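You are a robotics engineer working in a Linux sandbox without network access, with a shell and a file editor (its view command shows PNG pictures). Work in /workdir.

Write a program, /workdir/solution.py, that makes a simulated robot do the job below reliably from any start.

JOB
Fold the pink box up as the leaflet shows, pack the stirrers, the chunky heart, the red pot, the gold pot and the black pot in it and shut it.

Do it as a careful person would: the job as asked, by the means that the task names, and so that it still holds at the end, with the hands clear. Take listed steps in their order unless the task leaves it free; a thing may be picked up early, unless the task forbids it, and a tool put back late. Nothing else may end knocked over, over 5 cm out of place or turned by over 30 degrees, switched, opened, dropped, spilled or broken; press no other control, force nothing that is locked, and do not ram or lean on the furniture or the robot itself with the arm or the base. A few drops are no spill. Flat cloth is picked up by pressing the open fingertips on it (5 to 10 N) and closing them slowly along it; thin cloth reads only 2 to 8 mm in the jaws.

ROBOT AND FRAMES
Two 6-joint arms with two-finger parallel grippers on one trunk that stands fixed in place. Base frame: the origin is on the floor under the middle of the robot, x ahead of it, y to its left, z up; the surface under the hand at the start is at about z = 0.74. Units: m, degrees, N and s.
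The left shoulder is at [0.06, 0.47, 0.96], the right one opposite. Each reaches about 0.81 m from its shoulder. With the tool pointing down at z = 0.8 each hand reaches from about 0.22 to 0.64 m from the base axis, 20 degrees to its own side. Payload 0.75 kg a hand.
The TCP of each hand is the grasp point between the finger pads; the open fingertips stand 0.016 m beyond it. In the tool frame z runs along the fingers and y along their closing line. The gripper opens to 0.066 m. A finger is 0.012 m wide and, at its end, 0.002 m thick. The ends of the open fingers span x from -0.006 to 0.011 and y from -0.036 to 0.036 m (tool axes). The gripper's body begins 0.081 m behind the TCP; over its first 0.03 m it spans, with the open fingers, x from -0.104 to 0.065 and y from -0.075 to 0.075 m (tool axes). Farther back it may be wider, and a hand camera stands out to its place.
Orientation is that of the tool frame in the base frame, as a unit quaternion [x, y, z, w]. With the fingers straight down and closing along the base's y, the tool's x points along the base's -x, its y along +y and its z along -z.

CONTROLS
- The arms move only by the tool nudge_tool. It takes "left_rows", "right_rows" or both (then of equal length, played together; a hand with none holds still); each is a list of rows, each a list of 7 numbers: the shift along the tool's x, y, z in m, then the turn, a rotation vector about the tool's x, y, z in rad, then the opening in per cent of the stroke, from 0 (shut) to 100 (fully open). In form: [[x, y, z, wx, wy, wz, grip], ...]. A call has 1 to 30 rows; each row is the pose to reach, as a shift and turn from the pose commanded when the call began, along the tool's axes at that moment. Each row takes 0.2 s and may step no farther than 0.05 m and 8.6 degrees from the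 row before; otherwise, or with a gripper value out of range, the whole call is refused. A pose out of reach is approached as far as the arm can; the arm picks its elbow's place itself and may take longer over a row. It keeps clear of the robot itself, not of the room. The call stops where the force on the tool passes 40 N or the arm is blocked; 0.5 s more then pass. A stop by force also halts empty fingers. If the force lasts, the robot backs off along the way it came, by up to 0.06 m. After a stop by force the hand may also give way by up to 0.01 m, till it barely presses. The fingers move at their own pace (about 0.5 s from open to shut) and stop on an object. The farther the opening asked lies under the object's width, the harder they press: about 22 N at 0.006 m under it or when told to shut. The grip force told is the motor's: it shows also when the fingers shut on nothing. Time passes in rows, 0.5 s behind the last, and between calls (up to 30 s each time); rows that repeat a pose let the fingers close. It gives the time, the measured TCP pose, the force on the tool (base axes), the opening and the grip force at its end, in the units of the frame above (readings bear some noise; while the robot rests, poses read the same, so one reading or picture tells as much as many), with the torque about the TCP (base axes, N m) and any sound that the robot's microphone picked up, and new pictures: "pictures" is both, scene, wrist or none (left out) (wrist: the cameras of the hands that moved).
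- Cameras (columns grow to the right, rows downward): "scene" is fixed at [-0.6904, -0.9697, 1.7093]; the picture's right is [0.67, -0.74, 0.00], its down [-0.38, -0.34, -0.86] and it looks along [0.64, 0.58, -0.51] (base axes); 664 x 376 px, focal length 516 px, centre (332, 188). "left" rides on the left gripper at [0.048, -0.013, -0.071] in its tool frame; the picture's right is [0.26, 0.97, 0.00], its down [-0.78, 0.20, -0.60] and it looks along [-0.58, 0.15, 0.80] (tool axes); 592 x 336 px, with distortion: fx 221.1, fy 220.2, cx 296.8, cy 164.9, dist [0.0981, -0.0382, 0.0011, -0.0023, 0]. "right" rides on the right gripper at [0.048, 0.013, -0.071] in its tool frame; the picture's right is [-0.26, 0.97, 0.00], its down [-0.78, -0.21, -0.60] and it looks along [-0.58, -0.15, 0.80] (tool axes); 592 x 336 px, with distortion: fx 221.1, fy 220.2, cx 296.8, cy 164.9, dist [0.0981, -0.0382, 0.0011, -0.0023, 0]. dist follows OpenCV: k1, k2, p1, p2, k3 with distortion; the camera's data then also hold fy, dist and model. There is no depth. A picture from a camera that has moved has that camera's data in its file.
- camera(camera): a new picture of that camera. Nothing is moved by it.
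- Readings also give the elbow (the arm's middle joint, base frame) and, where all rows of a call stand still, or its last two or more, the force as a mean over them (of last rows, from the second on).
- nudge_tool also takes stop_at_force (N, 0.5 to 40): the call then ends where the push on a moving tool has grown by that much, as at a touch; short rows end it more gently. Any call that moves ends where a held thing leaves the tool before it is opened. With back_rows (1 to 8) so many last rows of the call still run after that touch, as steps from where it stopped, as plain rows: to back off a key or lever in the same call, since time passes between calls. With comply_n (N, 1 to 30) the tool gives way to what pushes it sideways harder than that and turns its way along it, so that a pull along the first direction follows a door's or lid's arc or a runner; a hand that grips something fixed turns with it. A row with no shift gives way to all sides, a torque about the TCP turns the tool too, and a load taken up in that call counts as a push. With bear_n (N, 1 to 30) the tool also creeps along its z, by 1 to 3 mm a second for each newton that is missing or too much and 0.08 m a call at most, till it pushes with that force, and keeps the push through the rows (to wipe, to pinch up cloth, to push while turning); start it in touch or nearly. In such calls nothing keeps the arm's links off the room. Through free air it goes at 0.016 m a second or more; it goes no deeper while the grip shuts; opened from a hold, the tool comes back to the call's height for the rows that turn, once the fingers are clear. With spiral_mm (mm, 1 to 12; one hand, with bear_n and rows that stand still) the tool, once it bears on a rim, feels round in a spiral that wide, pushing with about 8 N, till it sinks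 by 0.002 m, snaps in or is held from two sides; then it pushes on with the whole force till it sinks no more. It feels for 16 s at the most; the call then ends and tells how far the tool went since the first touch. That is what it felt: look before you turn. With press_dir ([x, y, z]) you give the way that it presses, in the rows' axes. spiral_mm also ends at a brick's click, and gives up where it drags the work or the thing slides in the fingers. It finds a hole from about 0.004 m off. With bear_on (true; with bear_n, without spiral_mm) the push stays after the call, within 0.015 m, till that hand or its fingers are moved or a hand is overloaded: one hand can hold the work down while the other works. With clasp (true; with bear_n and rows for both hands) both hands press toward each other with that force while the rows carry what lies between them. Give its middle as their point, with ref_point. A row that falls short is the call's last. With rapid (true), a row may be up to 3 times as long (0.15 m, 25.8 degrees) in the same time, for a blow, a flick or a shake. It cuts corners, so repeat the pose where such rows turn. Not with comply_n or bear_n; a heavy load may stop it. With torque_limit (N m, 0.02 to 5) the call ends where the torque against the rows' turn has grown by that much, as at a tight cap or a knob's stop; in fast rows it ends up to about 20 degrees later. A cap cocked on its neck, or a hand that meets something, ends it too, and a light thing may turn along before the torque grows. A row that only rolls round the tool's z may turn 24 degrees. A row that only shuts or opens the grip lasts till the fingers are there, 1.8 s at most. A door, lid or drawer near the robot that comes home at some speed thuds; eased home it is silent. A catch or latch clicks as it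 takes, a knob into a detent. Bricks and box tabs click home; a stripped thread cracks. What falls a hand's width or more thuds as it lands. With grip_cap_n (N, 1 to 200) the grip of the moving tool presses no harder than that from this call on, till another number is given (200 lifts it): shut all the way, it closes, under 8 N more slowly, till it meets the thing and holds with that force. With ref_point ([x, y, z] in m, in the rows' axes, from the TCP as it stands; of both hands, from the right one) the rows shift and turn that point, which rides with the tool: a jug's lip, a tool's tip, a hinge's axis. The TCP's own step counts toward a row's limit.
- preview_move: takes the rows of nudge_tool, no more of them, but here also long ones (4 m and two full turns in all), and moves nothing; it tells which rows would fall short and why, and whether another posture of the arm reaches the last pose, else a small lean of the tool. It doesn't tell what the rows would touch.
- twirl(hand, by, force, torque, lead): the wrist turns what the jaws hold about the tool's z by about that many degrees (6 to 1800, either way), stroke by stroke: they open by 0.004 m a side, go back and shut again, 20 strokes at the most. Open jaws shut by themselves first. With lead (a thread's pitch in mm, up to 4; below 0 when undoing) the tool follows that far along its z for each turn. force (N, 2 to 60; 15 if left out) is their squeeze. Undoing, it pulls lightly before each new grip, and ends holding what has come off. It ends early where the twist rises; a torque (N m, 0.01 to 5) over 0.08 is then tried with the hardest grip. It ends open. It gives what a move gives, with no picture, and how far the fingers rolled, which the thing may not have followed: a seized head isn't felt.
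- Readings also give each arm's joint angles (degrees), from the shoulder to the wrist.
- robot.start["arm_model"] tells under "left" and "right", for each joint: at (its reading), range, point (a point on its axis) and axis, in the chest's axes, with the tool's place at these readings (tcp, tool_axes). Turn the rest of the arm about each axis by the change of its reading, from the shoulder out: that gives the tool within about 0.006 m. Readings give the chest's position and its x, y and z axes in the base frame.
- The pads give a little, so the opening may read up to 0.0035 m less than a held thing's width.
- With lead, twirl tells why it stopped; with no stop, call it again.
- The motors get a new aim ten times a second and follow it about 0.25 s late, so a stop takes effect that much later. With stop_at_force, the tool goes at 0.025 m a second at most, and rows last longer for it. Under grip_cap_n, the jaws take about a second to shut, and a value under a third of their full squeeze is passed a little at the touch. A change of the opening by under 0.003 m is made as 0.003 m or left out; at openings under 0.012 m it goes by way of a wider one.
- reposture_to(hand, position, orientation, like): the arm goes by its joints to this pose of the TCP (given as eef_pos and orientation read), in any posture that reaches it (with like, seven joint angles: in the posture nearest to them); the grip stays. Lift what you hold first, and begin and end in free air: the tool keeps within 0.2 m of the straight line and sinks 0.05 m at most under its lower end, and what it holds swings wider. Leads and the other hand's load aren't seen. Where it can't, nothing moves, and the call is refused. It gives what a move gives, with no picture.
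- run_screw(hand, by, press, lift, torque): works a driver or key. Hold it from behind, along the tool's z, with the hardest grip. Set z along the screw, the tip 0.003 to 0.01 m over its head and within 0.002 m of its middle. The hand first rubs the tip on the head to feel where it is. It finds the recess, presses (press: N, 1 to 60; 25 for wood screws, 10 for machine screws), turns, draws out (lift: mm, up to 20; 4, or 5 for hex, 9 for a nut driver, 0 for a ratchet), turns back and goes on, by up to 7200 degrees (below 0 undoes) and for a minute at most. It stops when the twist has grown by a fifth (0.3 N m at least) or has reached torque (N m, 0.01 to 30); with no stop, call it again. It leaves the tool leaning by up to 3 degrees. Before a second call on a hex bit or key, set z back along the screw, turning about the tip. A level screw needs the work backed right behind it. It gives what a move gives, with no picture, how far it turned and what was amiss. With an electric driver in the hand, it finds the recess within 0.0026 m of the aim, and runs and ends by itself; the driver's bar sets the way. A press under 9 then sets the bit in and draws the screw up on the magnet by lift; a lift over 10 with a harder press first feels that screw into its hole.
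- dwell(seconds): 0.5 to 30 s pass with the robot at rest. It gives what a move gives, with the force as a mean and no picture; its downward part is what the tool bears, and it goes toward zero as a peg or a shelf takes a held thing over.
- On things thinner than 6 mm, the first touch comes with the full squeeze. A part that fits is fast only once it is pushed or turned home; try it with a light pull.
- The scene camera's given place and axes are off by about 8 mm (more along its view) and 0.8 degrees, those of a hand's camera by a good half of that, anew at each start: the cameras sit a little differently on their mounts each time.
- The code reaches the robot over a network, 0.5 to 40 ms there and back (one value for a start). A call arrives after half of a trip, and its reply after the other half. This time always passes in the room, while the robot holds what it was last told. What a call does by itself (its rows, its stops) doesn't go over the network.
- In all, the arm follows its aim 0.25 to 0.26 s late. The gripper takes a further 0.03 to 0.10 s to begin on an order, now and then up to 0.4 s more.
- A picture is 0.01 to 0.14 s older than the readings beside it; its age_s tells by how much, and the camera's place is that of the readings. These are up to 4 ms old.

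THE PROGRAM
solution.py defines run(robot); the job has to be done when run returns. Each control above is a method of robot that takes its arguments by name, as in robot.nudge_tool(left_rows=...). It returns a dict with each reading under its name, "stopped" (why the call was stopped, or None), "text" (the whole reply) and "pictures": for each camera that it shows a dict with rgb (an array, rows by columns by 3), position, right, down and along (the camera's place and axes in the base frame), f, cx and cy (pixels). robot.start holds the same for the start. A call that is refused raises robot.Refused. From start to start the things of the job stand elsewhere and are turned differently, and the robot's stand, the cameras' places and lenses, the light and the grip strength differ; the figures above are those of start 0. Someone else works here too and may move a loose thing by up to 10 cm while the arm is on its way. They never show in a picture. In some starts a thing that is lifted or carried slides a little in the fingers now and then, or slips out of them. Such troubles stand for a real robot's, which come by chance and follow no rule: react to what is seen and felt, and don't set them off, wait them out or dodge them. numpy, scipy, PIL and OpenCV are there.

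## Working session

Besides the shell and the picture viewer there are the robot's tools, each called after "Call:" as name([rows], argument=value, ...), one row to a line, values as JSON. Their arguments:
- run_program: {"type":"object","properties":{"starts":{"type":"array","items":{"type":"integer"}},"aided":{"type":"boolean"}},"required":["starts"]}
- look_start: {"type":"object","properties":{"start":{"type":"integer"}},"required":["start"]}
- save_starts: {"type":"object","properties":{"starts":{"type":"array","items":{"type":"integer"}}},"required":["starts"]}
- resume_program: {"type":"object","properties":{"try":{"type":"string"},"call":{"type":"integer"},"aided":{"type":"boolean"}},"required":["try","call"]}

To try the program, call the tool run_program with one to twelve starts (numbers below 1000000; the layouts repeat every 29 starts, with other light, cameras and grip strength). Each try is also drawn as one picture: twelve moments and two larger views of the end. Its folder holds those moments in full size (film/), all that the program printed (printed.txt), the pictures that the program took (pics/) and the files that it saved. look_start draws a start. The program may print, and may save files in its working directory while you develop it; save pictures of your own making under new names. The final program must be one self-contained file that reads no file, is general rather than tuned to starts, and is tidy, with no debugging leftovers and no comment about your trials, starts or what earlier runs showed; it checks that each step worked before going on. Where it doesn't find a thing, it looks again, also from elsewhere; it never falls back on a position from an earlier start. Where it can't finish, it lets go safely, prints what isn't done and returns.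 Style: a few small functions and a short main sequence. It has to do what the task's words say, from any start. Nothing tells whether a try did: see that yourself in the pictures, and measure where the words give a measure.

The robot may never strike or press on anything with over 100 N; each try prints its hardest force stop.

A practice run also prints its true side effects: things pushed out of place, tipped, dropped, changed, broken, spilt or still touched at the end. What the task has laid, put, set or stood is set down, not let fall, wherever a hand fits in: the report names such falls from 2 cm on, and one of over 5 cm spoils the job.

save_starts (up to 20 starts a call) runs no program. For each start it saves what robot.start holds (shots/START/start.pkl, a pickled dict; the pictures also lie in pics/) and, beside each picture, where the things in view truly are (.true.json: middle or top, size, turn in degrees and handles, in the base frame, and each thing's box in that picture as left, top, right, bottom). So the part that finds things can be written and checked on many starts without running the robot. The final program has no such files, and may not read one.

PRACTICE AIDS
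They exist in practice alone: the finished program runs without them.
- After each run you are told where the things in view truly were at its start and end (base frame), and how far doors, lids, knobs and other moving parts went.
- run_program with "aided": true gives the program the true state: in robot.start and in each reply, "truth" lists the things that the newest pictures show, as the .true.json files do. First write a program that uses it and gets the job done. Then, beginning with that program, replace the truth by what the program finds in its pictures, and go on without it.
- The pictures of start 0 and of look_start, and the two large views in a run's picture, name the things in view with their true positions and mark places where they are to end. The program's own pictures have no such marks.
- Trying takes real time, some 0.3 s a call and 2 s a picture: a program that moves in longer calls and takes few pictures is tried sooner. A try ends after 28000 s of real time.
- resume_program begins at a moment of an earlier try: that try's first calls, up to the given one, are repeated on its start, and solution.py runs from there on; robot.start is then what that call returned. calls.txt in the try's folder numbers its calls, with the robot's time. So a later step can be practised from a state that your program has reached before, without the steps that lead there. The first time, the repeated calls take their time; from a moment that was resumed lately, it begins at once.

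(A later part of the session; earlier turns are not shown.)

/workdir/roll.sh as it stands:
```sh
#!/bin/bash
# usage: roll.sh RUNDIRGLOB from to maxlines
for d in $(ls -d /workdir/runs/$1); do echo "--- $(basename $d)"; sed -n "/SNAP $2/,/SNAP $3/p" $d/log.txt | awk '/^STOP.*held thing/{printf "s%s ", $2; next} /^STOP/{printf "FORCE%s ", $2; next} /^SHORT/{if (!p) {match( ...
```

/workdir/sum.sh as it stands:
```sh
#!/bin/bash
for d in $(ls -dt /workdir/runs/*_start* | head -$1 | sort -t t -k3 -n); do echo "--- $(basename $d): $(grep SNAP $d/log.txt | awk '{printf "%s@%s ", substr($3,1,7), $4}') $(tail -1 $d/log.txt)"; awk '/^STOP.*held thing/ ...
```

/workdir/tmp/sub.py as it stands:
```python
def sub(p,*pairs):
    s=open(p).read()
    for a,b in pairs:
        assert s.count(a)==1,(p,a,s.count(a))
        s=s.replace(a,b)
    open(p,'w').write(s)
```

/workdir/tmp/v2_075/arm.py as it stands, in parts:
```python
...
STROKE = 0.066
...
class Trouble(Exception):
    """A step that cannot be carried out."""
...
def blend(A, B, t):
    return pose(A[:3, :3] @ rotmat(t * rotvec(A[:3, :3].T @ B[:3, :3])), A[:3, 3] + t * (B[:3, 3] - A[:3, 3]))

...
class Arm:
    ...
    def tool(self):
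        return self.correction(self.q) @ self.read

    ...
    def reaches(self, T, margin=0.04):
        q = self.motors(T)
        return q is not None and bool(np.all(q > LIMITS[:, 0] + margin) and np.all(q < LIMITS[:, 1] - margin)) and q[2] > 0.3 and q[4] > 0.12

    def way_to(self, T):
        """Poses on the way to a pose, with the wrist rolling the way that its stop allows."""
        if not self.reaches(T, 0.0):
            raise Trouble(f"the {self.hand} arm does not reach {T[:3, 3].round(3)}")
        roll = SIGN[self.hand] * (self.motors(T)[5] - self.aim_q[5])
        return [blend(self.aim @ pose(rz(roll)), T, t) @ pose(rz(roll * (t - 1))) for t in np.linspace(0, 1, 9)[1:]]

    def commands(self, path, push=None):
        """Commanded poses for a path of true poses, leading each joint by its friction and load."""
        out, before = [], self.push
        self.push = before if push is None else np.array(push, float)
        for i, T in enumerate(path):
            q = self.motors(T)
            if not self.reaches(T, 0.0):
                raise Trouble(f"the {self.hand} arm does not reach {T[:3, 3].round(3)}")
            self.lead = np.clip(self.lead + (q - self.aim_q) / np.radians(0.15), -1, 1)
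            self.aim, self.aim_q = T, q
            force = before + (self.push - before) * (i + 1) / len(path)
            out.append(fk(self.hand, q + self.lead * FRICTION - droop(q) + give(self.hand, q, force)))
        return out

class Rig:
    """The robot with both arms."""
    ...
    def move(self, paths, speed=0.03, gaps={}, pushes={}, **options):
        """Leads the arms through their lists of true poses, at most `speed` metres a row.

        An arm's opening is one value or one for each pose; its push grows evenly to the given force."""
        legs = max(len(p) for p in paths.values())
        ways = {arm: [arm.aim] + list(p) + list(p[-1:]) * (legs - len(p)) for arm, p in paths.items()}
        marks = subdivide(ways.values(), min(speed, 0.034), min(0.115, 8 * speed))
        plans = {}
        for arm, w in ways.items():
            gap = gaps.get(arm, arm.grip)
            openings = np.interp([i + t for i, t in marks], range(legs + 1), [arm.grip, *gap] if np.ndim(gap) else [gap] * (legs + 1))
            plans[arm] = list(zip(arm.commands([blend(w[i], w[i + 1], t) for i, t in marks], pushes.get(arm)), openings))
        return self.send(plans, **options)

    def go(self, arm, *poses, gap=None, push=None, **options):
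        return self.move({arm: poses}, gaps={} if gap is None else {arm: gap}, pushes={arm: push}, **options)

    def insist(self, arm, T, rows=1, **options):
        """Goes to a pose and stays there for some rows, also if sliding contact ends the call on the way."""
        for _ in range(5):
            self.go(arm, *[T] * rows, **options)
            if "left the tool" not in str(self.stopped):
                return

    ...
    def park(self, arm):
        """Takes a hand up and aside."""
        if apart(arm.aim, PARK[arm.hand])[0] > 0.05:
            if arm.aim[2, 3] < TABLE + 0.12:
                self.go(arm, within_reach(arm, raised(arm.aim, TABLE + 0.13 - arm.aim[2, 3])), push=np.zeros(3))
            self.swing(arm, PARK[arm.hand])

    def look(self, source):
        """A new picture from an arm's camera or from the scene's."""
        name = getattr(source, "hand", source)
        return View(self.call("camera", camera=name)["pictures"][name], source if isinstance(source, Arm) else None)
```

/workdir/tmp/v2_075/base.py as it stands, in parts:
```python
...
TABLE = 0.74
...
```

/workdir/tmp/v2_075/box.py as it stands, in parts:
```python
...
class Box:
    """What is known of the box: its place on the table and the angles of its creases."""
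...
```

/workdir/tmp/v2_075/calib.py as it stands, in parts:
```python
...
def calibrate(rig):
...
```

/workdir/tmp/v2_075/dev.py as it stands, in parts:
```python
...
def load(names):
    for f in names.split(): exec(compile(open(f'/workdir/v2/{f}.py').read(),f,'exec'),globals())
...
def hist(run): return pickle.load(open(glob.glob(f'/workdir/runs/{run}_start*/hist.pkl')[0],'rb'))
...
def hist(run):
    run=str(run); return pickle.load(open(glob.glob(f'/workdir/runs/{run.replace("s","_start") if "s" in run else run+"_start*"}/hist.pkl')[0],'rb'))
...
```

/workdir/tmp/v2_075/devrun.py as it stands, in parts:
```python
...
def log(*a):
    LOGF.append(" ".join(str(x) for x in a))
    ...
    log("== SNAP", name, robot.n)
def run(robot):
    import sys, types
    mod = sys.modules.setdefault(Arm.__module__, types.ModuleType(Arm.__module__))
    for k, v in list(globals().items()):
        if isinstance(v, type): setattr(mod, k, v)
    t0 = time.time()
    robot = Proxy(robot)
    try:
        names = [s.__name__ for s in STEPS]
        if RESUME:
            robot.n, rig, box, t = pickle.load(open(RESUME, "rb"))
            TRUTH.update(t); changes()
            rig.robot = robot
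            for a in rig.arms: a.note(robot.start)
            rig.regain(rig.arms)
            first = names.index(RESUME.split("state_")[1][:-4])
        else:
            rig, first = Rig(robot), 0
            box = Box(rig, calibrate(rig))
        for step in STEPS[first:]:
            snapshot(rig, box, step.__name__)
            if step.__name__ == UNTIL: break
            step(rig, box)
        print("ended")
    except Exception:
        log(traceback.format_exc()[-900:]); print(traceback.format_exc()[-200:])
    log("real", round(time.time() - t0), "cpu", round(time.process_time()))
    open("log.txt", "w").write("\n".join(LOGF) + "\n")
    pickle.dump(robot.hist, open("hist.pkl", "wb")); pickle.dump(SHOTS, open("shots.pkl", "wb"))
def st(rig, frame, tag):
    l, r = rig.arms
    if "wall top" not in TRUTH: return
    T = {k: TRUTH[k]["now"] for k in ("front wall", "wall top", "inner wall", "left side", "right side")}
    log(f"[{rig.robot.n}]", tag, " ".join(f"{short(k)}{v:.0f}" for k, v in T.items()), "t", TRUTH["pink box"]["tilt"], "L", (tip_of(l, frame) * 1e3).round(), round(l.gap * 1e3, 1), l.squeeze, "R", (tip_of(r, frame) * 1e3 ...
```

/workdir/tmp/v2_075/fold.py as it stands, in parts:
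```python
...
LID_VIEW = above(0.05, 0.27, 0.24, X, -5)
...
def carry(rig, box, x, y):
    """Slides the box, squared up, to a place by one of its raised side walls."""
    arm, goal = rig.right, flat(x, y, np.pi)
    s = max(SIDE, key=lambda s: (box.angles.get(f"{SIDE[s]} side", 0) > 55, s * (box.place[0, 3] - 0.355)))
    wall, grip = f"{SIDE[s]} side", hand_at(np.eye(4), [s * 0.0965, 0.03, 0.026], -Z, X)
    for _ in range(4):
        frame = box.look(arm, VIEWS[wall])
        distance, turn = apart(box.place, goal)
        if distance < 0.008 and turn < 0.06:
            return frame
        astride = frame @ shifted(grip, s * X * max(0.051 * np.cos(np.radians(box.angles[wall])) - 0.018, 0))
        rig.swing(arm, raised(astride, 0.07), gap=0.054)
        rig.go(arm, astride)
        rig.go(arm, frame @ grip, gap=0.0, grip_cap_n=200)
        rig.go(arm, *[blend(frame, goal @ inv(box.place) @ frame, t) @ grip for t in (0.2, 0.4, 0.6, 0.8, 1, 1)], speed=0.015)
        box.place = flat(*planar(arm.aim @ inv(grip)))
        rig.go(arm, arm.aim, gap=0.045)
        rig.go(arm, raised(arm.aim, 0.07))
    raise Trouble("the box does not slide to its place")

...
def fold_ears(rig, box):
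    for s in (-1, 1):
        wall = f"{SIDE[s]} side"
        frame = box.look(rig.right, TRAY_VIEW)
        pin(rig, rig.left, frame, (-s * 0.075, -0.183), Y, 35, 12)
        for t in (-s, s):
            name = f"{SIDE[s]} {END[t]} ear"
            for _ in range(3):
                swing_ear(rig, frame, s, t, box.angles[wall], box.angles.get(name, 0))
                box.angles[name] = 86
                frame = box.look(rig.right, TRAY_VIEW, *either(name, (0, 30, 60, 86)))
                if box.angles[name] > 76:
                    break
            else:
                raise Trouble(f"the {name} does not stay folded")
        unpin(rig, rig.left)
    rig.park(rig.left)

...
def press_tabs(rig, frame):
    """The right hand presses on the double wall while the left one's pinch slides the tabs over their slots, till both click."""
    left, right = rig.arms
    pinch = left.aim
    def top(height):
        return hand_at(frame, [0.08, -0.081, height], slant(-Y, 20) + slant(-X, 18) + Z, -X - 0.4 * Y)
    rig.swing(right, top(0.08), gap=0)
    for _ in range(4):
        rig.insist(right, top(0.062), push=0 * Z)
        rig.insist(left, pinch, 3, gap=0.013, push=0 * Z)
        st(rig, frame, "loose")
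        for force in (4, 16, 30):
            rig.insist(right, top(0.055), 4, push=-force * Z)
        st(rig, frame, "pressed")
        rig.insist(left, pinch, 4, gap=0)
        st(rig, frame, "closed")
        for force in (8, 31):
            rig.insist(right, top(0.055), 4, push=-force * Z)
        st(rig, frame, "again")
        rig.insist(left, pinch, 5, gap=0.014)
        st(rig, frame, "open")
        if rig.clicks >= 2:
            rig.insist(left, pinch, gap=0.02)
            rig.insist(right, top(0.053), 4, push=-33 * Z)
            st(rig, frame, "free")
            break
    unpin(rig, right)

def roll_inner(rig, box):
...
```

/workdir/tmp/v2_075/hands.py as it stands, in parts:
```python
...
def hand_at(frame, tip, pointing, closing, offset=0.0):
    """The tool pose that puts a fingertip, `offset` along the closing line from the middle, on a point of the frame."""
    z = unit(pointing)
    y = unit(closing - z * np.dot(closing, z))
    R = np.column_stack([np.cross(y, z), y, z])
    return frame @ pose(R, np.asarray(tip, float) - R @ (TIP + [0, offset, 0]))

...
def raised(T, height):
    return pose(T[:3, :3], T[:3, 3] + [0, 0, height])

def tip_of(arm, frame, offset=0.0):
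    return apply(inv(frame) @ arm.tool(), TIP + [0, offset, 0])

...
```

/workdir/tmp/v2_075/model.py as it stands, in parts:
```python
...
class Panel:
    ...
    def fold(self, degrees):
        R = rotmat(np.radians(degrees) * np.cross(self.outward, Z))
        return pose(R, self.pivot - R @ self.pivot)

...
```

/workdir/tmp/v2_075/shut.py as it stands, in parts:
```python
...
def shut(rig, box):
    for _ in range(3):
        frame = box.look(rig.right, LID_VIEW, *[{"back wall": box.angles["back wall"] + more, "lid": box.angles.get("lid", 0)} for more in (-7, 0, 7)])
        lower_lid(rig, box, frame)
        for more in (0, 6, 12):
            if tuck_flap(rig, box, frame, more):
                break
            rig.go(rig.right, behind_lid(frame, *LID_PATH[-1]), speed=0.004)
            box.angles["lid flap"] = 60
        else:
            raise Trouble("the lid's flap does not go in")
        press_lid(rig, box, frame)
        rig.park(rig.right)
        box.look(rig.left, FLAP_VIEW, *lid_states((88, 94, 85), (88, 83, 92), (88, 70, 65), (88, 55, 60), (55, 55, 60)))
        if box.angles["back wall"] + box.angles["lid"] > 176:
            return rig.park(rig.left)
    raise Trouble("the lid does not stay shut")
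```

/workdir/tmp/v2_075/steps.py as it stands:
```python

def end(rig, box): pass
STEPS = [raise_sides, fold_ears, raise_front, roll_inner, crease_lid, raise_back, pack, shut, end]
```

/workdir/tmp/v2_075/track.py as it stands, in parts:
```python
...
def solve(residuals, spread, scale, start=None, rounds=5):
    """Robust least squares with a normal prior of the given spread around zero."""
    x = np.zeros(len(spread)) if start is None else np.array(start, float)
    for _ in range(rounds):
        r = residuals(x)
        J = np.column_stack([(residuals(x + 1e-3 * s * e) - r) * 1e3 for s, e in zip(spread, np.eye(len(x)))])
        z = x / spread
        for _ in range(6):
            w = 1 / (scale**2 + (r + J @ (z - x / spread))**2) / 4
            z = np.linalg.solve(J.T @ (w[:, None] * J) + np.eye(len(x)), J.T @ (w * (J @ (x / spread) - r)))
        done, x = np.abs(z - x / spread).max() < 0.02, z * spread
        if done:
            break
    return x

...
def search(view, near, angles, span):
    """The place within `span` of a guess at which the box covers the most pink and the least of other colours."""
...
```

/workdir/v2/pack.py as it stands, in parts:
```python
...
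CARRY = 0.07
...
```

```bash
cd /workdir && cat > tmp/a5.py <<'EOF'
import re,glob,pickle,numpy as np
for d in sorted(glob.glob('/workdir/runs/07[345]_*')):
    L=open(d+'/log.txt').read()
    m=re.search(r'SNAP roll_inner(.*?)SNAP crease_lid',L,re.S)
    if not m: continue
    t=m[1]; h={k:r for k,c,r in pickle.load(open(d+'/hist.pkl','rb'))}
    def tr(n,name):
        for k in range(n,0,-1):
            for x in h.get(k,{}).get('truth') or []:
                if x['name']=='pink box '+name: return x
    n0=int(re.findall(r'\[(\d+)\] #\d+r',t.split('roll (')[0])[-1]); n1=int(re.search(r'\[(\d+)\] loose',t)[1])
    ns=[int(x) for x in re.findall(r'\[(\d+)\] +roll',t)][:5]
    seq=' '.join(f"{tr(n,'wall top')['now']:.0f}/{tr(n,'inner wall')['now']:.0f}" for n in ns)
    dy=(tr(n1,'right front ear')['centre'][1]-tr(n0,'right front ear')['centre'][1])*1e3
    pr=re.findall(r'pressed FW\d+ WT(\d+).*R \[ *\S+ +(\S+) +([\d.]+)',t)
    print(d[14:].replace('_start','s'),seq,'| loose',re.search(r'loose FW\d+ WT(\d+)',t)[1],'dy',round(dy),'|',' '.join(f'{float(y):.0f},{float(z):.0f}' for w,y,z in pr), len(re.findall('pinched',t)))
EOF
python3 tmp/a5.py
```

```text
073s10 14/2 38/13 33/83 33/99 43/122 | loose 53 dy 0 | -78,56 1
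073s12 14/2 37/12 75/31 76/69 77/92 | loose 67 dy -1 | -80,56 1
073s14 14/2 37/12 81/20 89/50 89/74 | loose 70 dy -2 | -78,56 1
073s15 15/2 37/12 79/27 87/56 87/77 | loose 70 dy -2 | -79,56 1
073s7 14/2 40/12 81/25 89/55 88/75 | loose 70 dy -2 | -80,56 1
073s9 14/5 35/15 79/32 82/62 83/82 | loose 70 dy -1 | -79,55 1
074s12 15/2 41/12 78/35 84/62 83/82 | loose 70 dy -2 | -80,57 1
074s16 14/2 36/12 83/19 93/47 94/67 | loose 70 dy -2 | -80,56 1
074s17 14/2 38/12 70/36 73/70 69/100 | loose 65 dy 1 | -78,56 -78,54 1
074s4 19/2 38/10 81/23 90/52 87/76 | loose 71 dy -2 | -78,56 1
074s5 15/2 41/12 75/34 80/67 79/89 | loose 68 dy -2 | -82,56 1
074s9 13/2 39/12 80/24 90/51 88/75 | loose 71 dy -2 | -79,55 1
075s16 14/2 38/12 78/26 89/54 87/77 | loose 70 dy -3 | -78,56 1
075s18 14/2 36/12 79/21 81/64 82/84 | loose 69 dy -1 | -79,56 1
075s19 13/2 38/12 78/15 91/50 90/73 | loose 71 dy -1 | -79,56 -78,56 -81,57 2
075s22 14/2 41/12 41/75 40/99 45/122 | loose 55 dy 4 | -69,41 -70,41 -66,38 -80,56 1
075s24 18/1 40/11 79/21 85/58 83/82 | loose 70 dy -2 | -80,56 1
075s26 14/2 37/12 73/33 76/69 73/97 | loose 66 dy -1 | -79,56 1
075s27 14/2 37/12 83/17 92/46 94/66 | loose 70 dy -3 | -80,55 2
075s28 15/2 36/12 79/22 80/67 81/85 | loose 69 dy -1 | -76,56 1
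```

```bash
cd /workdir && ./roll.sh 075_start19 roll_inner crease_lid 60 | grep -v "^\[[0-9]*\] #" | cut -c1-88 | sed -n '7,28p' | sed 's/LS.. RS.. //'
```

```text
s336 [341] roll (15, 13) [22 13] 0.0213 19.8 [-13 16 3.7] IW=73 
[343] pinched 0.0175 [-0.0654 -0.0777 0.0126] IW=89 WT=79 
[345] pinched 0.0084 [-0.0674 -0.0798 0.0148] IW=110 WT=71 t1
[350] loose FW90 WT71 IW104 t 0 L [-66 -81 18] 12.9 4.2 R [78.9 -81.3 63.8] 4.
[353] pressed FW90 WT69 IW105 t 0 L [-66 -81 18] 12.9 4.1 R [78.9 -78.7 56.3] 
[354] closed FW90 WT69 IW105 t 0 L [-66 -81 18] 12.2 18.9 R [78.9 -78.5 56.2] 
[356] again FW90 WT69 IW107 t 0 L [-66 -81 18] 11.0 17.7 R [78.6 -78.4 56.2] 2
[357] open FW90 WT70 IW106 t 0 L [-67 -80 18] 14.1 0.1 R [78.6 -78.1 56.1] 29.
[359] loose FW89 WT72 IW101 t 0 L [-68 -82 18] 13.7 5.1 R [80.7 -78.8 60.6] -5
s362 [365] pressed FW90 WT70 IW106 t 0 L [-69 -81 20] 12.9 0.0 R [79.6 -78.1 5
[366] closed FW90 WT69 IW107 t 0 L [-69 -81 20] 10.6 22.1 R [79.5 -77.8 56 ] 3
[368] again FW90 WT70 IW109 t 0 L [-69 -82 20] 9.5 22.2 R [79.1 -79 55.7] 28.6
[369] open FW90 WT70 IW108 t 0 L [-69 -83 18] 14.4 0.1 R [79.3 -79 55.6] 30.5
[371] loose FW90 WT70 IW108 t 0 L [-69 -83 18] 14.4 0.0 R [79.6 -81.5 63.1] -4
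[374] pressed FW90 WT69 IW109 t 0 L [-69 -82 18] 14.4 0.0 R [78.2 -80.6 56.8] 
[375] closed FW90 WT69 IW109 t 0 L [-69 -82 18] 9.5 21.6 R [78.3 -80.4 56.7] 2
[377] again FW90 WT75 IW105 t 0 L [-69 -82 18] 8.4 21.7 R [78.6 -79.5 56 ] 25.
HEARD 378 click, click
[378] open FW91 WT90 IW89 t 0 L [-69 -82 18] 14.4 0.2 R [79.3 -77.6 54.3] 26.6
[380] free FW91 WT93 IW86 t 0 L [-70 -82 17] 20.5 0.2 R [79.2 -77.4 54 ] 29.8
== SNAP crease_lid 387
```

```bash
cd /workdir && python3 - <<'EOF'
exec(open('tmp/sub.py').read())
sub('v2/arm.py',
('''    def way_to(self, T):
        """Poses on the way to a pose, with the wrist rolling the way that its stop allows."""
        if not self.reaches(T, 0.0):
            raise Trouble(f"the {self.hand} arm does not reach {T[:3, 3].round(3)}")
''','''    def must_reach(self, path):
        if not all(self.reaches(T, 0.0) for T in path):
            raise Trouble(f"the {self.hand} arm does not reach {path[-1][:3, 3].round(3)}")

    def way_to(self, T):
        """Poses on the way to a pose, with the wrist rolling the way that its stop allows."""
        self.must_reach([T])
'''),
('''            if not self.reaches(T, 0.0):
                raise Trouble(f"the {self.hand} arm does not reach {T[:3, 3].round(3)}")
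            self.lead''','''            self.lead'''),
('''        plans = {}
        for arm, w in ways.items():
            gap = gaps.get(arm, arm.grip)
''','''        paths, plans = {arm: [blend(w[i], w[i + 1], t) for i, t in marks] for arm, w in ways.items()}, {}
        for arm, path in paths.items():
            arm.must_reach(path)
        for arm, path in paths.items():
            gap = gaps.get(arm, arm.grip)
'''),
('arm.commands([blend(w[i], w[i + 1], t) for i, t in marks], pushes.get(arm))','arm.commands(path, pushes.get(arm))'))
sub('v2/fold.py',
('''    pinch = left.aim
    def top(height):
        return hand_at(frame, [0.08, -0.081, height], ''','''    pinch, ridge = left.aim, -0.0815
    def top(height):
        return hand_at(frame, [0.08, ridge, height], '''),
('''    for _ in range(4):
        rig.insist(right, top(0.062), push=0 * Z)
''','''    for _ in range(6):
        rig.insist(right, top(0.064), push=0 * Z)
'''),
('''        st(rig, frame, "pressed")
''','''        st(rig, frame, "pressed")
        _, y, z = tip_of(right, frame)
        if z < 0.048:
            rig.insist(right, raised(right.tool(), 0.068 - z), push=0 * Z)
            ridge -= 0.0035 * np.sign(y - ridge)
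            continue
'''),
('''        for force in (8, 31):
            rig.insist(right, top(0.055), 4, push=-force * Z)
''','''        for force in (8, 0, -6):
            rig.insist(right, top(0.055), 4, push=-force * Z)
            if left.gap < 0.0089:
                break
        rig.insist(right, top(0.055), 4, push=-31 * Z)
'''))
sub('v2/shut.py',
('''*[{"back wall": box.angles["back wall"] + more, "lid": box.angles.get("lid", 0)} for more in (-7, 0, 7)])''',
 '''*[{"back wall": back + more, "lid": lid} for more in (-7, 0, 7) for back, lid in states])'''),
('''    for _ in range(3):
        frame = box.look(rig.right, LID_VIEW''','''    for _ in range(3):
        states = (box.angles["back wall"], box.angles.get("lid", 0)), (55, 35), (55, 55)
        frame = box.look(rig.right, LID_VIEW'''))
open('v2/main.py','w').write('''
# ---------------------------------------------------------------- the job
STEPS = [raise_sides, fold_ears, raise_front, roll_inner, crease_lid, raise_back, pack, shut]

def let_go(rig):
    """Sets down what is carried, opens the fingers and takes both hands away."""
    for arm in rig.arms[::-1]:
        with suppress(Trouble, rig.robot.Refused):
            if arm.squeeze > 5 and arm.gap > 0.015 and arm.aim[2, 3] > TABLE + CARRY:
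                rig.go(arm, raised(arm.aim, TABLE + 0.02 - arm.aim[2, 3]), speed=0.005, stop_at_force=15)
            rig.go(arm, arm.aim, arm.aim, gap=min(STROKE, arm.gap + 0.012), push=0 * Z)
            rig.park(arm)

def attempt(step, rig, box):
    """Does a step; after trouble it begins once more with free hands."""
    try:
        step(rig, box)
    except Trouble:
        log("RETRY", traceback.format_exc()[-300:])
        let_go(rig)
        step(rig, box)
''')
open('v2/final.py','w').write('''
def run(robot):
    rig, todo = Rig(robot), list(STEPS)
    try:
        box = Box(rig, calibrate(rig))
        while todo:
            attempt(todo[0], rig, box)
            todo.pop(0)
    except (Trouble, robot.Refused) as trouble:
        let_go(rig)
        print(f"Stopped: {trouble}. Not done:", ", ".join(step.__name__.replace("_", " ") for step in todo))
''')
open('v2/steps.py','w').write('''
def end(rig, box): pass
STEPS.append(end)
''')
open('v2/MORE','w').write('things pack shut main\n')
sub('v2/devrun.py',('            step(rig, box)\n','            attempt(step, rig, box)\n'),('log(traceback.format_exc()[-900:]); print(traceback.format_exc()[-200:])','log(traceback.format_exc()[-900:]); print(traceback.format_exc()[-70:])'))
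EOF
sed -i 's/grep -E "Trouble|Error" $d\/log.txt | tail -1/grep -E "Trouble:|Error" $d\/log.txt | cut -c1-120/' sum.sh; ./b2.sh -
```

```text
(no output)
```

Call:
run_program(starts=[16,29,30,32,40,42,49,50], aided=true)

```text
start 16: the program ran to its end; ended at 1569 s after 821 calls; force stops 0; side effects: none; picture: runs/076_start16/film.png
truly, at the start (base frame, m): pink box middle [0.366, -0.132, 0.741], turned 168.0 degrees; stirrers middle [0.503, 0.084, 0.748], turned -69.0 degrees; pink box inside top [0.366, -0.134, 0.743], turned 168.0 degrees; chunky heart middle [0.359, 0.142, 0.749], turned 98.0 degrees; red pot middle [0.337, 0.29, 0.755], turned -30.0 degrees; gold pot middle [0.413, 0.312, 0.755], turned -179.0 degrees; black pot middle [0.47, 0.315, 0.755], turned 169.0 degrees; pink box front wall middle [0.39, -0.023, 0.741], turned to -0.0 degrees (shut 90.0, open 0.0); pink box wall top middle [0.396, 0.006, 0.741], turned to -0.0 degrees (shut 90.0, open 0.0); pink box right front ear middle [0.27, 0.003, 0.741], turned to -0.0 degrees (shut 90.0, open 0.0); pink box right side middle [0.247, -0.107, 0.741], turned to 0.0 degrees (shut 90.0, open 0.0); pink box inner wall middle [0.402, 0.033, 0.741], turned to -0.0 degrees (shut 90.0, open 0.0); pink box left front ear middle [0.509, -0.048, 0.741], turned to -0.0 degrees (shut 90.0, open 0.0); pink box left side middle [0.486, -0.158, 0.741], turned to 0.0 degrees (shut 90.0, open 0.0); pink box back wall middle [0.343, -0.242, 0.741], turned to -0.0 degrees (shut 90.0, open 0.0); pink box right back ear middle [0.223, -0.216, 0.741], turned to 0.0 degrees (shut 90.0, open 0.0)
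truly, at the end (base frame, m): pink box middle [0.374, -0.07, 0.741], turned 179.0 degrees; pink box back wall middle [0.373, -0.158, 0.767], turned to 87.7 degrees (shut 90.0, open 0.0); pink box lid middle [0.374, -0.078, 0.789], turned to 94.7 degrees (shut 90.0, open 0.0); pink box wall top middle [0.376, 0.013, 0.793], turned to 84.7 degrees (shut 90.0, open 0.0); pink box right lid wing middle [0.282, -0.073, 0.769], turned to 88.0 degrees (shut 90.0, open 0.0); pink box right side middle [0.278, -0.069, 0.767], turned to 89.7 degrees (shut 90.0, open 0.0); pink box front wall middle [0.376, 0.016, 0.767], turned to 89.5 degrees (shut 90.0, open 0.0); pink box inner wall middle [0.376, 0.01, 0.768], turned to 95.7 degrees (shut 90.0, open 0.0); pink box left side middle [0.471, -0.072, 0.767], turned to 89.7 degrees (shut 90.0, open 0.0)
truly, parts that move: pink box front wall turns from 90 (shut) to 0 (open) degrees: -0 at the start, -1.2 to 94.9 on the way, 89.5 at the end; pink box wall top turns from 90 (shut) to 0 (open) degrees: -0 at the start, -0.1 to 87.7 on the way, 84.7 at the end; pink box right front ear turns from 90 (shut) to 0 (open) degrees: -0 at the start, -0 to 148 on the way, 89.6 at the end; pink box right side turns from 90 (shut) to 0 (open) degrees: 0 at the start, 0 to 128.9 on the way, 89.7 at the end; pink box inner wall turns from 90 (shut) to 0 (open) degrees: -0 at the start, -1 to 123.3 on the way, 95.7 at the end; pink box left front ear turns from 90 (shut) to 0 (open) degrees: -0 at the start, -12.7 to 146.9 on the way, 89.6 at the end; pink box left side turns from 90 (shut) to 0 (open) degrees: 0 at the start, 0 to 140.7 on the way, 89.7 at the end; pink box back wall turns from 90 (shut) to 0 (open) degrees: -0 at the start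, -1.7 to 90.5 on the way, 87.7 at the end
ended

start 29: the program ran to its end; ended at 1368 s after 673 calls; force stops 0; side effects: none; picture: runs/076_start29/film.png
truly, at the start (base frame, m): pink box middle [0.397, -0.073, 0.741], turned 157.0 degrees; stirrers middle [0.317, 0.344, 0.748], turned 62.0 degrees; pink box inside top [0.396, -0.075, 0.743], turned 157.0 degrees; chunky heart middle [0.49, 0.286, 0.749], turned -163.0 degrees; red pot middle [0.423, 0.166, 0.755], turned -16.0 degrees; gold pot middle [0.32, 0.154, 0.755], turned 100.0 degrees; black pot middle [0.397, 0.247, 0.755], turned -106.0 degrees; pink box right side middle [0.285, -0.025, 0.741], turned to 0.0 degrees (shut 90.0, open 0.0); pink box right back ear middle [0.241, -0.127, 0.741], turned to 0.0 degrees (shut 90.0, open 0.0); pink box back wall middle [0.352, -0.176, 0.741], turned to -0.0 degrees (shut 90.0, open 0.0); pink box right front ear middle [0.33, 0.079, 0.741], turned to -0.0 degrees (shut 90.0, open 0.0); pink box front wall middle [0.442, 0.03, 0.741], turned to -0.0 degrees (shut 90.0, open 0.0); pink box right lid wing middle [0.206, -0.233, 0.741], turned to 0.0 degrees (shut 90.0, open 0.0); pink box wall top middle [0.453, 0.056, 0.741], turned to -0.0 degrees (shut 90.0, open 0.0); pink box lid middle [0.31, -0.274, 0.741], turned to 0.0 degrees (shut 90.0, open 0.0); pink box left side middle [0.509, -0.122, 0.741], turned to 0.0 degrees (shut 90.0, open 0.0)
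truly, at the end (base frame, m): pink box middle [0.375, -0.066, 0.741], turned 180.0 degrees; pink box back wall middle [0.375, -0.154, 0.767], turned to 87.7 degrees (shut 90.0, open 0.0); pink box lid middle [0.375, -0.073, 0.789], turned to 94.6 degrees (shut 90.0, open 0.0); pink box wall top middle [0.375, 0.017, 0.793], turned to 88.6 degrees (shut 90.0, open 0.0); pink box right lid wing middle [0.283, -0.071, 0.769], turned to 88.0 degrees (shut 90.0, open 0.0); pink box right side middle [0.279, -0.066, 0.767], turned to 89.7 degrees (shut 90.0, open 0.0); pink box front wall middle [0.375, 0.02, 0.767], turned to 89.4 degrees (shut 90.0, open 0.0); pink box inner wall middle [0.375, 0.013, 0.768], turned to 90.6 degrees (shut 90.0, open 0.0); pink box left side middle [0.472, -0.067, 0.767], turned to 89.7 degrees (shut 90.0, open 0.0); box leaflet middle [0.682, -0.137, 0.873], turned -94.0 degrees
truly, parts that move: pink box right side turns from 90 (shut) to 0 (open) degrees: 0 at the start, 0 to 131.3 on the way, 89.7 at the end; pink box right back ear turns from 90 (shut) to 0 (open) degrees: 0 at the start, 0 to 148.3 on the way, 89.5 at the end; pink box back wall turns from 90 (shut) to 0 (open) degrees: -0 at the start, -0.9 to 90.5 on the way, 87.7 at the end; pink box right front ear turns from 90 (shut) to 0 (open) degrees: -0 at the start, -0.6 to 147.7 on the way, 89.6 at the end; pink box front wall turns from 90 (shut) to 0 (open) degrees: -0 at the start, -1.3 to 91.2 on the way, 89.4 at the end; pink box right lid wing turns from 90 (shut) to 0 (open) degrees: 0 at the start, 0 to 149 on the way, 88 at the end; pink box wall top turns from 90 (shut) to 0 (open) degrees: -0 at the start, -0.1 to 92 on the way, 88.6 at the end; pink box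 lid turns from 90 (shut) to 0 (open) degrees: 0 at the start, -3.3 to 94.6 on the way, 94.6 at the end
ended

start 30: the program ran to its end; ended at 1596 s after 867 calls; force stops 0; side effects: none; picture: runs/076_start30/film.png
truly, at the start (base frame, m): pink box middle [0.335, -0.096, 0.741], turned -162.0 degrees; stirrers middle [0.511, 0.105, 0.748], turned -38.0 degrees; pink box inside top [0.336, -0.098, 0.743], turned -162.0 degrees; chunky heart middle [0.314, 0.184, 0.749], turned 116.0 degrees; red pot middle [0.533, 0.252, 0.755], turned -40.0 degrees; gold pot middle [0.433, 0.301, 0.755], turned 124.0 degrees; black pot middle [0.435, 0.368, 0.755], turned -47.0 degrees; pink box front wall middle [0.301, 0.011, 0.741], turned to -0.0 degrees (shut 90.0, open 0.0); pink box left side middle [0.452, -0.058, 0.741], turned to 0.0 degrees (shut 90.0, open 0.0); pink box wall top middle [0.292, 0.038, 0.741], turned to -0.0 degrees (shut 90.0, open 0.0); pink box left front ear middle [0.417, 0.049, 0.741], turned to -0.0 degrees (shut 90.0, open 0.0); pink box inner wall middle [0.283, 0.065, 0.741], turned to -0.0 degrees (shut 90.0, open 0.0); pink box back wall middle [0.37, -0.203, 0.741], turned to -0.0 degrees (shut 90.0, open 0.0); pink box right side middle [0.219, -0.134, 0.741], turned to 0.0 degrees (shut 90.0, open 0.0); pink box left back ear middle [0.486, -0.165, 0.741], turned to 0.0 degrees (shut 90.0, open 0.0); pink box right back ear middle [0.254, -0.24, 0.741], turned to 0.0 degrees (shut 90.0, open 0.0)
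truly, at the end (base frame, m): pink box middle [0.375, -0.069, 0.741], turned -179.0 degrees; stirrers middle [0.323, -0.062, 0.751], turned -105.0 degrees; pink box inside top [0.375, -0.07, 0.743], turned -179.0 degrees; chunky heart middle [0.239, 0.224, 0.749], turned 126.0 degrees; red pot middle [0.533, 0.252, 0.755], turned -40.0 degrees; gold pot middle [0.433, 0.301, 0.755], turned 124.0 degrees; black pot middle [0.435, 0.368, 0.755], turned -47.0 degrees; pink box lid flap middle [0.378, -0.327, 0.888], turned to 59.3 degrees (shut 90.0, open 0.0); pink box right lid wing middle [0.285, -0.255, 0.837], turned to 89.9 degrees (shut 90.0, open 0.0); pink box lid middle [0.377, -0.263, 0.819], turned to -0.5 degrees (shut 90.0, open 0.0); pink box left lid wing middle [0.467, -0.253, 0.837], turned to 96.5 degrees (shut 90.0, open 0.0); pink box front wall middle [0.374, 0.018, 0.767], turned to 89.4 degrees (shut 90.0, open 0.0); pink box wall top middle [0.374, 0.015, 0.792], turned to 92.2 degrees (shut 90.0, open 0.0); pink box inner wall middle [0.374, 0.011, 0.767], turned to 87.0 degrees (shut 90.0, open 0.0); pink box right back ear middle [0.308, -0.154, 0.767], turned to 87.5 degrees (shut 90.0, open 0.0); pink box back wall middle [0.376, -0.176, 0.757], turned to 36.3 degrees (shut 90.0, open 0.0)
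truly, parts that move: pink box front wall turns from 90 (shut) to 0 (open) degrees: -0 at the start, -1.6 to 90.9 on the way, 89.4 at the end; pink box left side turns from 90 (shut) to 0 (open) degrees: 0 at the start, 0 to 140.3 on the way, 89.4 at the end; pink box wall top turns from 90 (shut) to 0 (open) degrees: -0 at the start, -0.1 to 92.8 on the way, 92.2 at the end; pink box left front ear turns from 90 (shut) to 0 (open) degrees: -0 at the start, -11.8 to 146.9 on the way, 89.6 at the end; pink box inner wall turns from 90 (shut) to 0 (open) degrees: -0 at the start, -0.7 to 109.9 on the way, 87 at the end; pink box back wall turns from 90 (shut) to 0 (open) degrees: -0 at the start, -0.3 to 36.4 on the way, 36.3 at the end; pink box right side turns from 90 (shut) to 0 (open) degrees: 0 at the start, 0 to 131.2 on the way, 89.4 at the end; pink box left back ear turns from 90 (shut) to 0 (open) degrees: 0 at the start, -11.8 to 144.5 on the way, 85.5 at the end
e box")
<run_path>.Trouble: the chunky heart cannot be put in the box

start 32: the program ran to its end; ended at 1381 s after 681 calls; force stops 0; side effects: none; picture: runs/076_start32/film.png
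truly, at the start (base frame, m): pink box middle [0.4, -0.047, 0.741], turned 162.0 degrees; stirrers middle [0.489, 0.291, 0.748], turned -86.0 degrees; pink box inside top [0.4, -0.049, 0.743], turned 162.0 degrees; chunky heart middle [0.306, 0.36, 0.749], turned -64.0 degrees; red pot middle [0.431, 0.301, 0.755], turned -57.0 degrees; gold pot middle [0.351, 0.206, 0.755], turned 49.0 degrees; black pot middle [0.558, 0.278, 0.755], turned 60.0 degrees; pink box right side middle [0.284, -0.01, 0.741], turned to 0.0 degrees (shut 90.0, open 0.0); pink box right front ear middle [0.318, 0.097, 0.741], turned to -0.0 degrees (shut 90.0, open 0.0); pink box right back ear middle [0.25, -0.117, 0.741], turned to 0.0 degrees (shut 90.0, open 0.0); pink box front wall middle [0.434, 0.06, 0.741], turned to -0.0 degrees (shut 90.0, open 0.0); pink box wall top middle [0.443, 0.088, 0.741], turned to -0.0 degrees (shut 90.0, open 0.0); pink box back wall middle [0.366, -0.154, 0.741], turned to -0.0 degrees (shut 90.0, open 0.0); pink box inner wall middle [0.451, 0.115, 0.741], turned to -0.0 degrees (shut 90.0, open 0.0); pink box right lid wing middle [0.226, -0.225, 0.741], turned to 0.0 degrees (shut 90.0, open 0.0); pink box left side middle [0.517, -0.084, 0.741], turned to 0.0 degrees (shut 90.0, open 0.0)
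truly, at the end (base frame, m): pink box back wall middle [0.37, -0.151, 0.767], turned to 87.7 degrees (shut 90.0, open 0.0); pink box lid middle [0.37, -0.071, 0.789], turned to 94.6 degrees (shut 90.0, open 0.0); pink box wall top middle [0.369, 0.02, 0.793], turned to 89.6 degrees (shut 90.0, open 0.0); pink box right lid wing middle [0.277, -0.069, 0.769], turned to 88.1 degrees (shut 90.0, open 0.0); pink box right side middle [0.273, -0.064, 0.767], turned to 89.7 degrees (shut 90.0, open 0.0); pink box front wall middle [0.369, 0.023, 0.767], turned to 89.4 degrees (shut 90.0, open 0.0); pink box inner wall middle [0.369, 0.016, 0.767], turned to 89.8 degrees (shut 90.0, open 0.0); pink box left side middle [0.466, -0.063, 0.767], turned to 89.7 degrees (shut 90.0, open 0.0)
truly, parts that move: pink box right side turns from 90 (shut) to 0 (open) degrees: 0 at the start, 0 to 129.9 on the way, 89.7 at the end; pink box right front ear turns from 90 (shut) to 0 (open) degrees: -0 at the start, -0.5 to 147.5 on the way, 89.6 at the end; pink box right back ear turns from 90 (shut) to 0 (open) degrees: 0 at the start, 0 to 148.1 on the way, 89.5 at the end; pink box front wall turns from 90 (shut) to 0 (open) degrees: -0 at the start, -2.6 to 91.6 on the way, 89.4 at the end; pink box wall top turns from 90 (shut) to 0 (open) degrees: -0 at the start, -0.1 to 92.9 on the way, 89.6 at the end; pink box back wall turns from 90 (shut) to 0 (open) degrees: -0 at the start, -0.5 to 90.5 on the way, 87.7 at the end; pink box inner wall turns from 90 (shut) to 0 (open) degrees: -0 at the start, -0.9 to 109.9 on the way, 89.8 at the end; pink box right lid wing turns from 90 (shut) to 0 (open) degrees: 0 at the start, 0 to 148.3 on the way, 88.1 at the end
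ended

start 40: the program ran to its end; ended at 1442 s after 713 calls; force stops 3, the hardest at 40 N; side effects: none; picture: runs/076_start40/film.png
truly, at the start (base frame, m): pink box middle [0.345, -0.037, 0.741], turned 166.0 degrees; stirrers middle [0.307, 0.361, 0.748], turned 99.0 degrees; pink box inside top [0.344, -0.039, 0.743], turned 166.0 degrees; chunky heart middle [0.427, 0.291, 0.749], turned -54.0 degrees; red pot middle [0.362, 0.205, 0.755], turned 173.0 degrees; gold pot middle [0.585, 0.246, 0.755], turned 53.0 degrees; black pot middle [0.507, 0.189, 0.755], turned -34.0 degrees; pink box front wall middle [0.372, 0.072, 0.741], turned to -0.0 degrees (shut 90.0, open 0.0); pink box wall top middle [0.379, 0.1, 0.741], turned to -0.0 degrees (shut 90.0, open 0.0); pink box right side middle [0.226, -0.008, 0.741], turned to 0.0 degrees (shut 90.0, open 0.0); pink box left side middle [0.463, -0.067, 0.741], turned to 0.0 degrees (shut 90.0, open 0.0); pink box back wall middle [0.318, -0.146, 0.741], turned to -0.0 degrees (shut 90.0, open 0.0); pink box inner wall middle [0.386, 0.127, 0.741], turned to -0.0 degrees (shut 90.0, open 0.0); pink box left front ear middle [0.49, 0.042, 0.741], turned to -0.0 degrees (shut 90.0, open 0.0); pink box left back ear middle [0.436, -0.175, 0.741], turned to 0.0 degrees (shut 90.0, open 0.0); pink box lid middle [0.292, -0.25, 0.741], turned to -0.0 degrees (shut 90.0, open 0.0)
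truly, at the end (base frame, m): pink box back wall middle [0.373, -0.156, 0.767], turned to 87.7 degrees (shut 90.0, open 0.0); pink box lid middle [0.373, -0.075, 0.789], turned to 94.6 degrees (shut 90.0, open 0.0); pink box wall top middle [0.372, 0.016, 0.793], turned to 89.2 degrees (shut 90.0, open 0.0); pink box right lid wing middle [0.281, -0.073, 0.769], turned to 89.9 degrees (shut 90.0, open 0.0); pink box right side middle [0.276, -0.068, 0.767], turned to 89.7 degrees (shut 90.0, open 0.0); pink box front wall middle [0.372, 0.019, 0.767], turned to 89.4 degrees (shut 90.0, open 0.0); pink box inner wall middle [0.372, 0.012, 0.768], turned to 90.0 degrees (shut 90.0, open 0.0); pink box left side middle [0.469, -0.068, 0.767], turned to 89.7 degrees (shut 90.0, open 0.0)
truly, parts that move: pink box front wall turns from 90 (shut) to 0 (open) degrees: -0 at the start, -2.4 to 90.7 on the way, 89.4 at the end; pink box wall top turns from 90 (shut) to 0 (open) degrees: -0 at the start, -0.1 to 92.8 on the way, 89.2 at the end; pink box right side turns from 90 (shut) to 0 (open) degrees: 0 at the start, 0 to 132.2 on the way, 89.7 at the end; pink box left side turns from 90 (shut) to 0 (open) degrees: 0 at the start, 0 to 140.6 on the way, 89.7 at the end; pink box back wall turns from 90 (shut) to 0 (open) degrees: -0 at the start, -0.7 to 90.5 on the way, 87.7 at the end; pink box inner wall turns from 90 (shut) to 0 (open) degrees: -0 at the start, -0.9 to 109.9 on the way, 90 at the end; pink box left front ear turns from 90 (shut) to 0 (open) degrees: -0 at the start, -12.6 to 145.6 on the way, 89.6 at the end; pink box left back ear turns from 90 (shut) to 0 (open) degrees: 0 at the start, -12.5 to 144.5 on the way, 89.5 at the end
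ended

start 42: the program ran to its end; ended at 1667 s after 858 calls; force stops 3, the hardest at 40 N; side effects: none; picture: runs/076_start42/film.png
truly, at the start (base frame, m): pink box middle [0.393, -0.103, 0.741], turned -168.0 degrees; stirrers middle [0.418, 0.23, 0.748], turned 139.0 degrees; pink box inside top [0.393, -0.105, 0.743], turned -168.0 degrees; chunky heart middle [0.305, 0.297, 0.749], turned -104.0 degrees; red pot middle [0.356, 0.388, 0.755], turned -101.0 degrees; gold pot middle [0.301, 0.194, 0.755], turned 132.0 degrees; black pot middle [0.322, 0.128, 0.755], turned -91.0 degrees; pink box right front ear middle [0.25, -0.019, 0.741], turned to -0.0 degrees (shut 90.0, open 0.0); pink box front wall middle [0.369, 0.007, 0.741], turned to -0.0 degrees (shut 90.0, open 0.0); pink box wall top middle [0.363, 0.035, 0.741], turned to -0.0 degrees (shut 90.0, open 0.0); pink box inner wall middle [0.357, 0.062, 0.741], turned to -0.0 degrees (shut 90.0, open 0.0); pink box right side middle [0.274, -0.129, 0.741], turned to 0.0 degrees (shut 90.0, open 0.0); pink box left front ear middle [0.488, 0.033, 0.741], turned to -0.0 degrees (shut 90.0, open 0.0); pink box right back ear middle [0.298, -0.238, 0.741], turned to 0.0 degrees (shut 90.0, open 0.0); pink box left side middle [0.512, -0.077, 0.741], turned to 0.0 degrees (shut 90.0, open 0.0); pink box back wall middle [0.417, -0.213, 0.741], turned to -0.0 degrees (shut 90.0, open 0.0)
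truly, at the end (base frame, m): pink box back wall middle [0.374, -0.154, 0.767], turned to 87.7 degrees (shut 90.0, open 0.0); pink box lid middle [0.373, -0.073, 0.789], turned to 94.6 degrees (shut 90.0, open 0.0); pink box right lid wing middle [0.28, -0.072, 0.769], turned to 89.3 degrees (shut 90.0, open 0.0); pink box right side middle [0.276, -0.067, 0.767], turned to 89.7 degrees (shut 90.0, open 0.0); pink box wall top middle [0.372, 0.017, 0.793], turned to 85.3 degrees (shut 90.0, open 0.0); pink box front wall middle [0.372, 0.021, 0.767], turned to 89.5 degrees (shut 90.0, open 0.0); pink box inner wall middle [0.372, 0.014, 0.768], turned to 94.0 degrees (shut 90.0, open 0.0); pink box left side middle [0.469, -0.065, 0.767], turned to 89.7 degrees (shut 90.0, open 0.0)
truly, parts that move: pink box right front ear turns from 90 (shut) to 0 (open) degrees: -0 at the start, -0.1 to 147.7 on the way, 89.6 at the end; pink box front wall turns from 90 (shut) to 0 (open) degrees: -0 at the start, -2.9 to 90.8 on the way, 89.5 at the end; pink box wall top turns from 90 (shut) to 0 (open) degrees: -0 at the start, -0.2 to 89.2 on the way, 85.3 at the end; pink box inner wall turns from 90 (shut) to 0 (open) degrees: -0 at the start, -0.9 to 122.3 on the way, 94 at the end; pink box right side turns from 90 (shut) to 0 (open) degrees: 0 at the start, 0 to 128.2 on the way, 89.7 at the end; pink box left front ear turns from 90 (shut) to 0 (open) degrees: -0 at the start, -1.2 to 145.7 on the way, 89.6 at the end; pink box right back ear turns from 90 (shut) to 0 (open) degrees: 0 at the start, 0 to 147.6 on the way, 89.6 at the end; pink box left side turns from 90 (shut) to 0 (open) degrees: 0 at the start, 0 to 133.8 on the way, 89.7 at the end
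ended

start 49: the program ran to its end; ended at 1442 s after 727 calls; force stops 5, the hardest at 40 N; side effects: none; picture: runs/076_start49/film.png
truly, at the start (base frame, m): pink box middle [0.382, -0.135, 0.741], turned 173.0 degrees; stirrers middle [0.476, 0.175, 0.748], turned -93.0 degrees; pink box inside top [0.382, -0.137, 0.743], turned 173.0 degrees; chunky heart middle [0.579, 0.203, 0.749], turned -89.0 degrees; red pot middle [0.386, 0.18, 0.755], turned -136.0 degrees; gold pot middle [0.303, 0.199, 0.755], turned -81.0 degrees; black pot middle [0.461, 0.333, 0.755], turned 150.0 degrees; pink box right front ear middle [0.276, -0.008, 0.741], turned to -0.0 degrees (shut 90.0, open 0.0); pink box right side middle [0.261, -0.12, 0.741], turned to 0.0 degrees (shut 90.0, open 0.0); pink box inner wall middle [0.404, 0.033, 0.741], turned to -0.0 degrees (shut 90.0, open 0.0); pink box front wall middle [0.397, -0.024, 0.741], turned to -0.0 degrees (shut 90.0, open 0.0); pink box wall top middle [0.4, 0.005, 0.741], turned to -0.0 degrees (shut 90.0, open 0.0); pink box right back ear middle [0.247, -0.23, 0.741], turned to 0.0 degrees (shut 90.0, open 0.0); pink box back wall middle [0.368, -0.246, 0.741], turned to -0.0 degrees (shut 90.0, open 0.0); pink box left front ear middle [0.518, -0.039, 0.741], turned to -0.0 degrees (shut 90.0, open 0.0); pink box left side middle [0.504, -0.15, 0.741], turned to 0.0 degrees (shut 90.0, open 0.0)
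truly, at the end (base frame, m): pink box back wall middle [0.375, -0.156, 0.767], turned to 87.7 degrees (shut 90.0, open 0.0); pink box lid middle [0.377, -0.075, 0.789], turned to 94.7 degrees (shut 90.0, open 0.0); pink box wall top middle [0.378, 0.015, 0.793], turned to 89.2 degrees (shut 90.0, open 0.0); pink box right lid wing middle [0.284, -0.071, 0.769], turned to 88.0 degrees (shut 90.0, open 0.0); pink box right side middle [0.28, -0.067, 0.767], turned to 89.7 degrees (shut 90.0, open 0.0); pink box front wall middle [0.378, 0.018, 0.767], turned to 89.4 degrees (shut 90.0, open 0.0); pink box inner wall middle [0.378, 0.011, 0.768], turned to 90.1 degrees (shut 90.0, open 0.0); pink box left side middle [0.474, -0.07, 0.767], turned to 89.7 degrees (shut 90.0, open 0.0)
truly, parts that move: pink box right front ear turns from 90 (shut) to 0 (open) degrees: -0 at the start, -0.5 to 147.6 on the way, 89.6 at the end; pink box right side turns from 90 (shut) to 0 (open) degrees: 0 at the start, 0 to 126.8 on the way, 89.7 at the end; pink box inner wall turns from 90 (shut) to 0 (open) degrees: -0 at the start, -1.1 to 109.7 on the way, 90.1 at the end; pink box front wall turns from 90 (shut) to 0 (open) degrees: -0 at the start, -2.2 to 90.6 on the way, 89.4 at the end; pink box wall top turns from 90 (shut) to 0 (open) degrees: -0 at the start, -0.1 to 92.8 on the way, 89.2 at the end; pink box right back ear turns from 90 (shut) to 0 (open) degrees: 0 at the start, -0.6 to 147.9 on the way, 89.5 at the end; pink box back wall turns from 90 (shut) to 0 (open) degrees: -0 at the start, -0.6 to 90.5 on the way, 87.7 at the end; pink box left front ear turns from 90 (shut) to 0 (open) degrees: -0 at the start, -15.3 to 145.3 on the way, 89.6 at the end
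ended

start 50: the program ran to its end; ended at 1494 s after 740 calls; force stops 1, the hardest at 40 N; side effects: none; picture: runs/076_start50/film.png
truly, at the start (base frame, m): pink box middle [0.367, -0.062, 0.741], turned -170.0 degrees; stirrers middle [0.574, 0.273, 0.748], turned -46.0 degrees; pink box inside top [0.367, -0.063, 0.743], turned -170.0 degrees; chunky heart middle [0.314, 0.34, 0.749], turned -118.0 degrees; red pot middle [0.424, 0.228, 0.755], turned -118.0 degrees; gold pot middle [0.506, 0.387, 0.755], turned -175.0 degrees; black pot middle [0.434, 0.357, 0.755], turned 2.0 degrees; pink box right front ear middle [0.227, 0.029, 0.741], turned to -0.0 degrees (shut 90.0, open 0.0); pink box front wall middle [0.348, 0.049, 0.741], turned to -0.0 degrees (shut 90.0, open 0.0); pink box wall top middle [0.343, 0.077, 0.741], turned to -0.0 degrees (shut 90.0, open 0.0); pink box inner wall middle [0.338, 0.105, 0.741], turned to -0.0 degrees (shut 90.0, open 0.0); pink box right side middle [0.246, -0.082, 0.741], turned to 0.0 degrees (shut 90.0, open 0.0); pink box left front ear middle [0.468, 0.07, 0.741], turned to -0.0 degrees (shut 90.0, open 0.0); pink box left side middle [0.487, -0.041, 0.741], turned to 0.0 degrees (shut 90.0, open 0.0); pink box right back ear middle [0.265, -0.192, 0.741], turned to 0.0 degrees (shut 90.0, open 0.0); pink box back wall middle [0.385, -0.172, 0.741], turned to -0.0 degrees (shut 90.0, open 0.0)
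truly, at the end (base frame, m): pink box back wall middle [0.367, -0.158, 0.767], turned to 87.7 degrees (shut 90.0, open 0.0); pink box lid middle [0.369, -0.077, 0.789], turned to 94.6 degrees (shut 90.0, open 0.0); pink box wall top middle [0.37, 0.013, 0.793], turned to 88.7 degrees (shut 90.0, open 0.0); pink box right lid wing middle [0.276, -0.073, 0.769], turned to 89.3 degrees (shut 90.0, open 0.0); pink box right side middle [0.272, -0.069, 0.767], turned to 89.7 degrees (shut 90.0, open 0.0); pink box front wall middle [0.37, 0.016, 0.767], turned to 89.4 degrees (shut 90.0, open 0.0); pink box inner wall middle [0.37, 0.009, 0.768], turned to 90.5 degrees (shut 90.0, open 0.0); pink box left side middle [0.465, -0.072, 0.767], turned to 89.7 degrees (shut 90.0, open 0.0)
truly, parts that move: pink box right front ear turns from 90 (shut) to 0 (open) degrees: -0 at the start, -0.7 to 147.5 on the way, 89.6 at the end; pink box front wall turns from 90 (shut) to 0 (open) degrees: -0 at the start, -1.6 to 96.1 on the way, 89.4 at the end; pink box wall top turns from 90 (shut) to 0 (open) degrees: -0 at the start, -0.1 to 92.5 on the way, 88.7 at the end; pink box inner wall turns from 90 (shut) to 0 (open) degrees: -0 at the start, -0.9 to 109.6 on the way, 90.5 at the end; pink box right side turns from 90 (shut) to 0 (open) degrees: 0 at the start, 0 to 128 on the way, 89.7 at the end; pink box left front ear turns from 90 (shut) to 0 (open) degrees: -0 at the start, -18.2 to 145.9 on the way, 89.6 at the end; pink box left side turns from 90 (shut) to 0 (open) degrees: 0 at the start, 0 to 142.7 on the way, 89.7 at the end; pink box right back ear turns from 90 (shut) to 0 (open) degrees: 0 at the start, -0.8 to 148.1 on the way, 89.5 at the end
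ended
```

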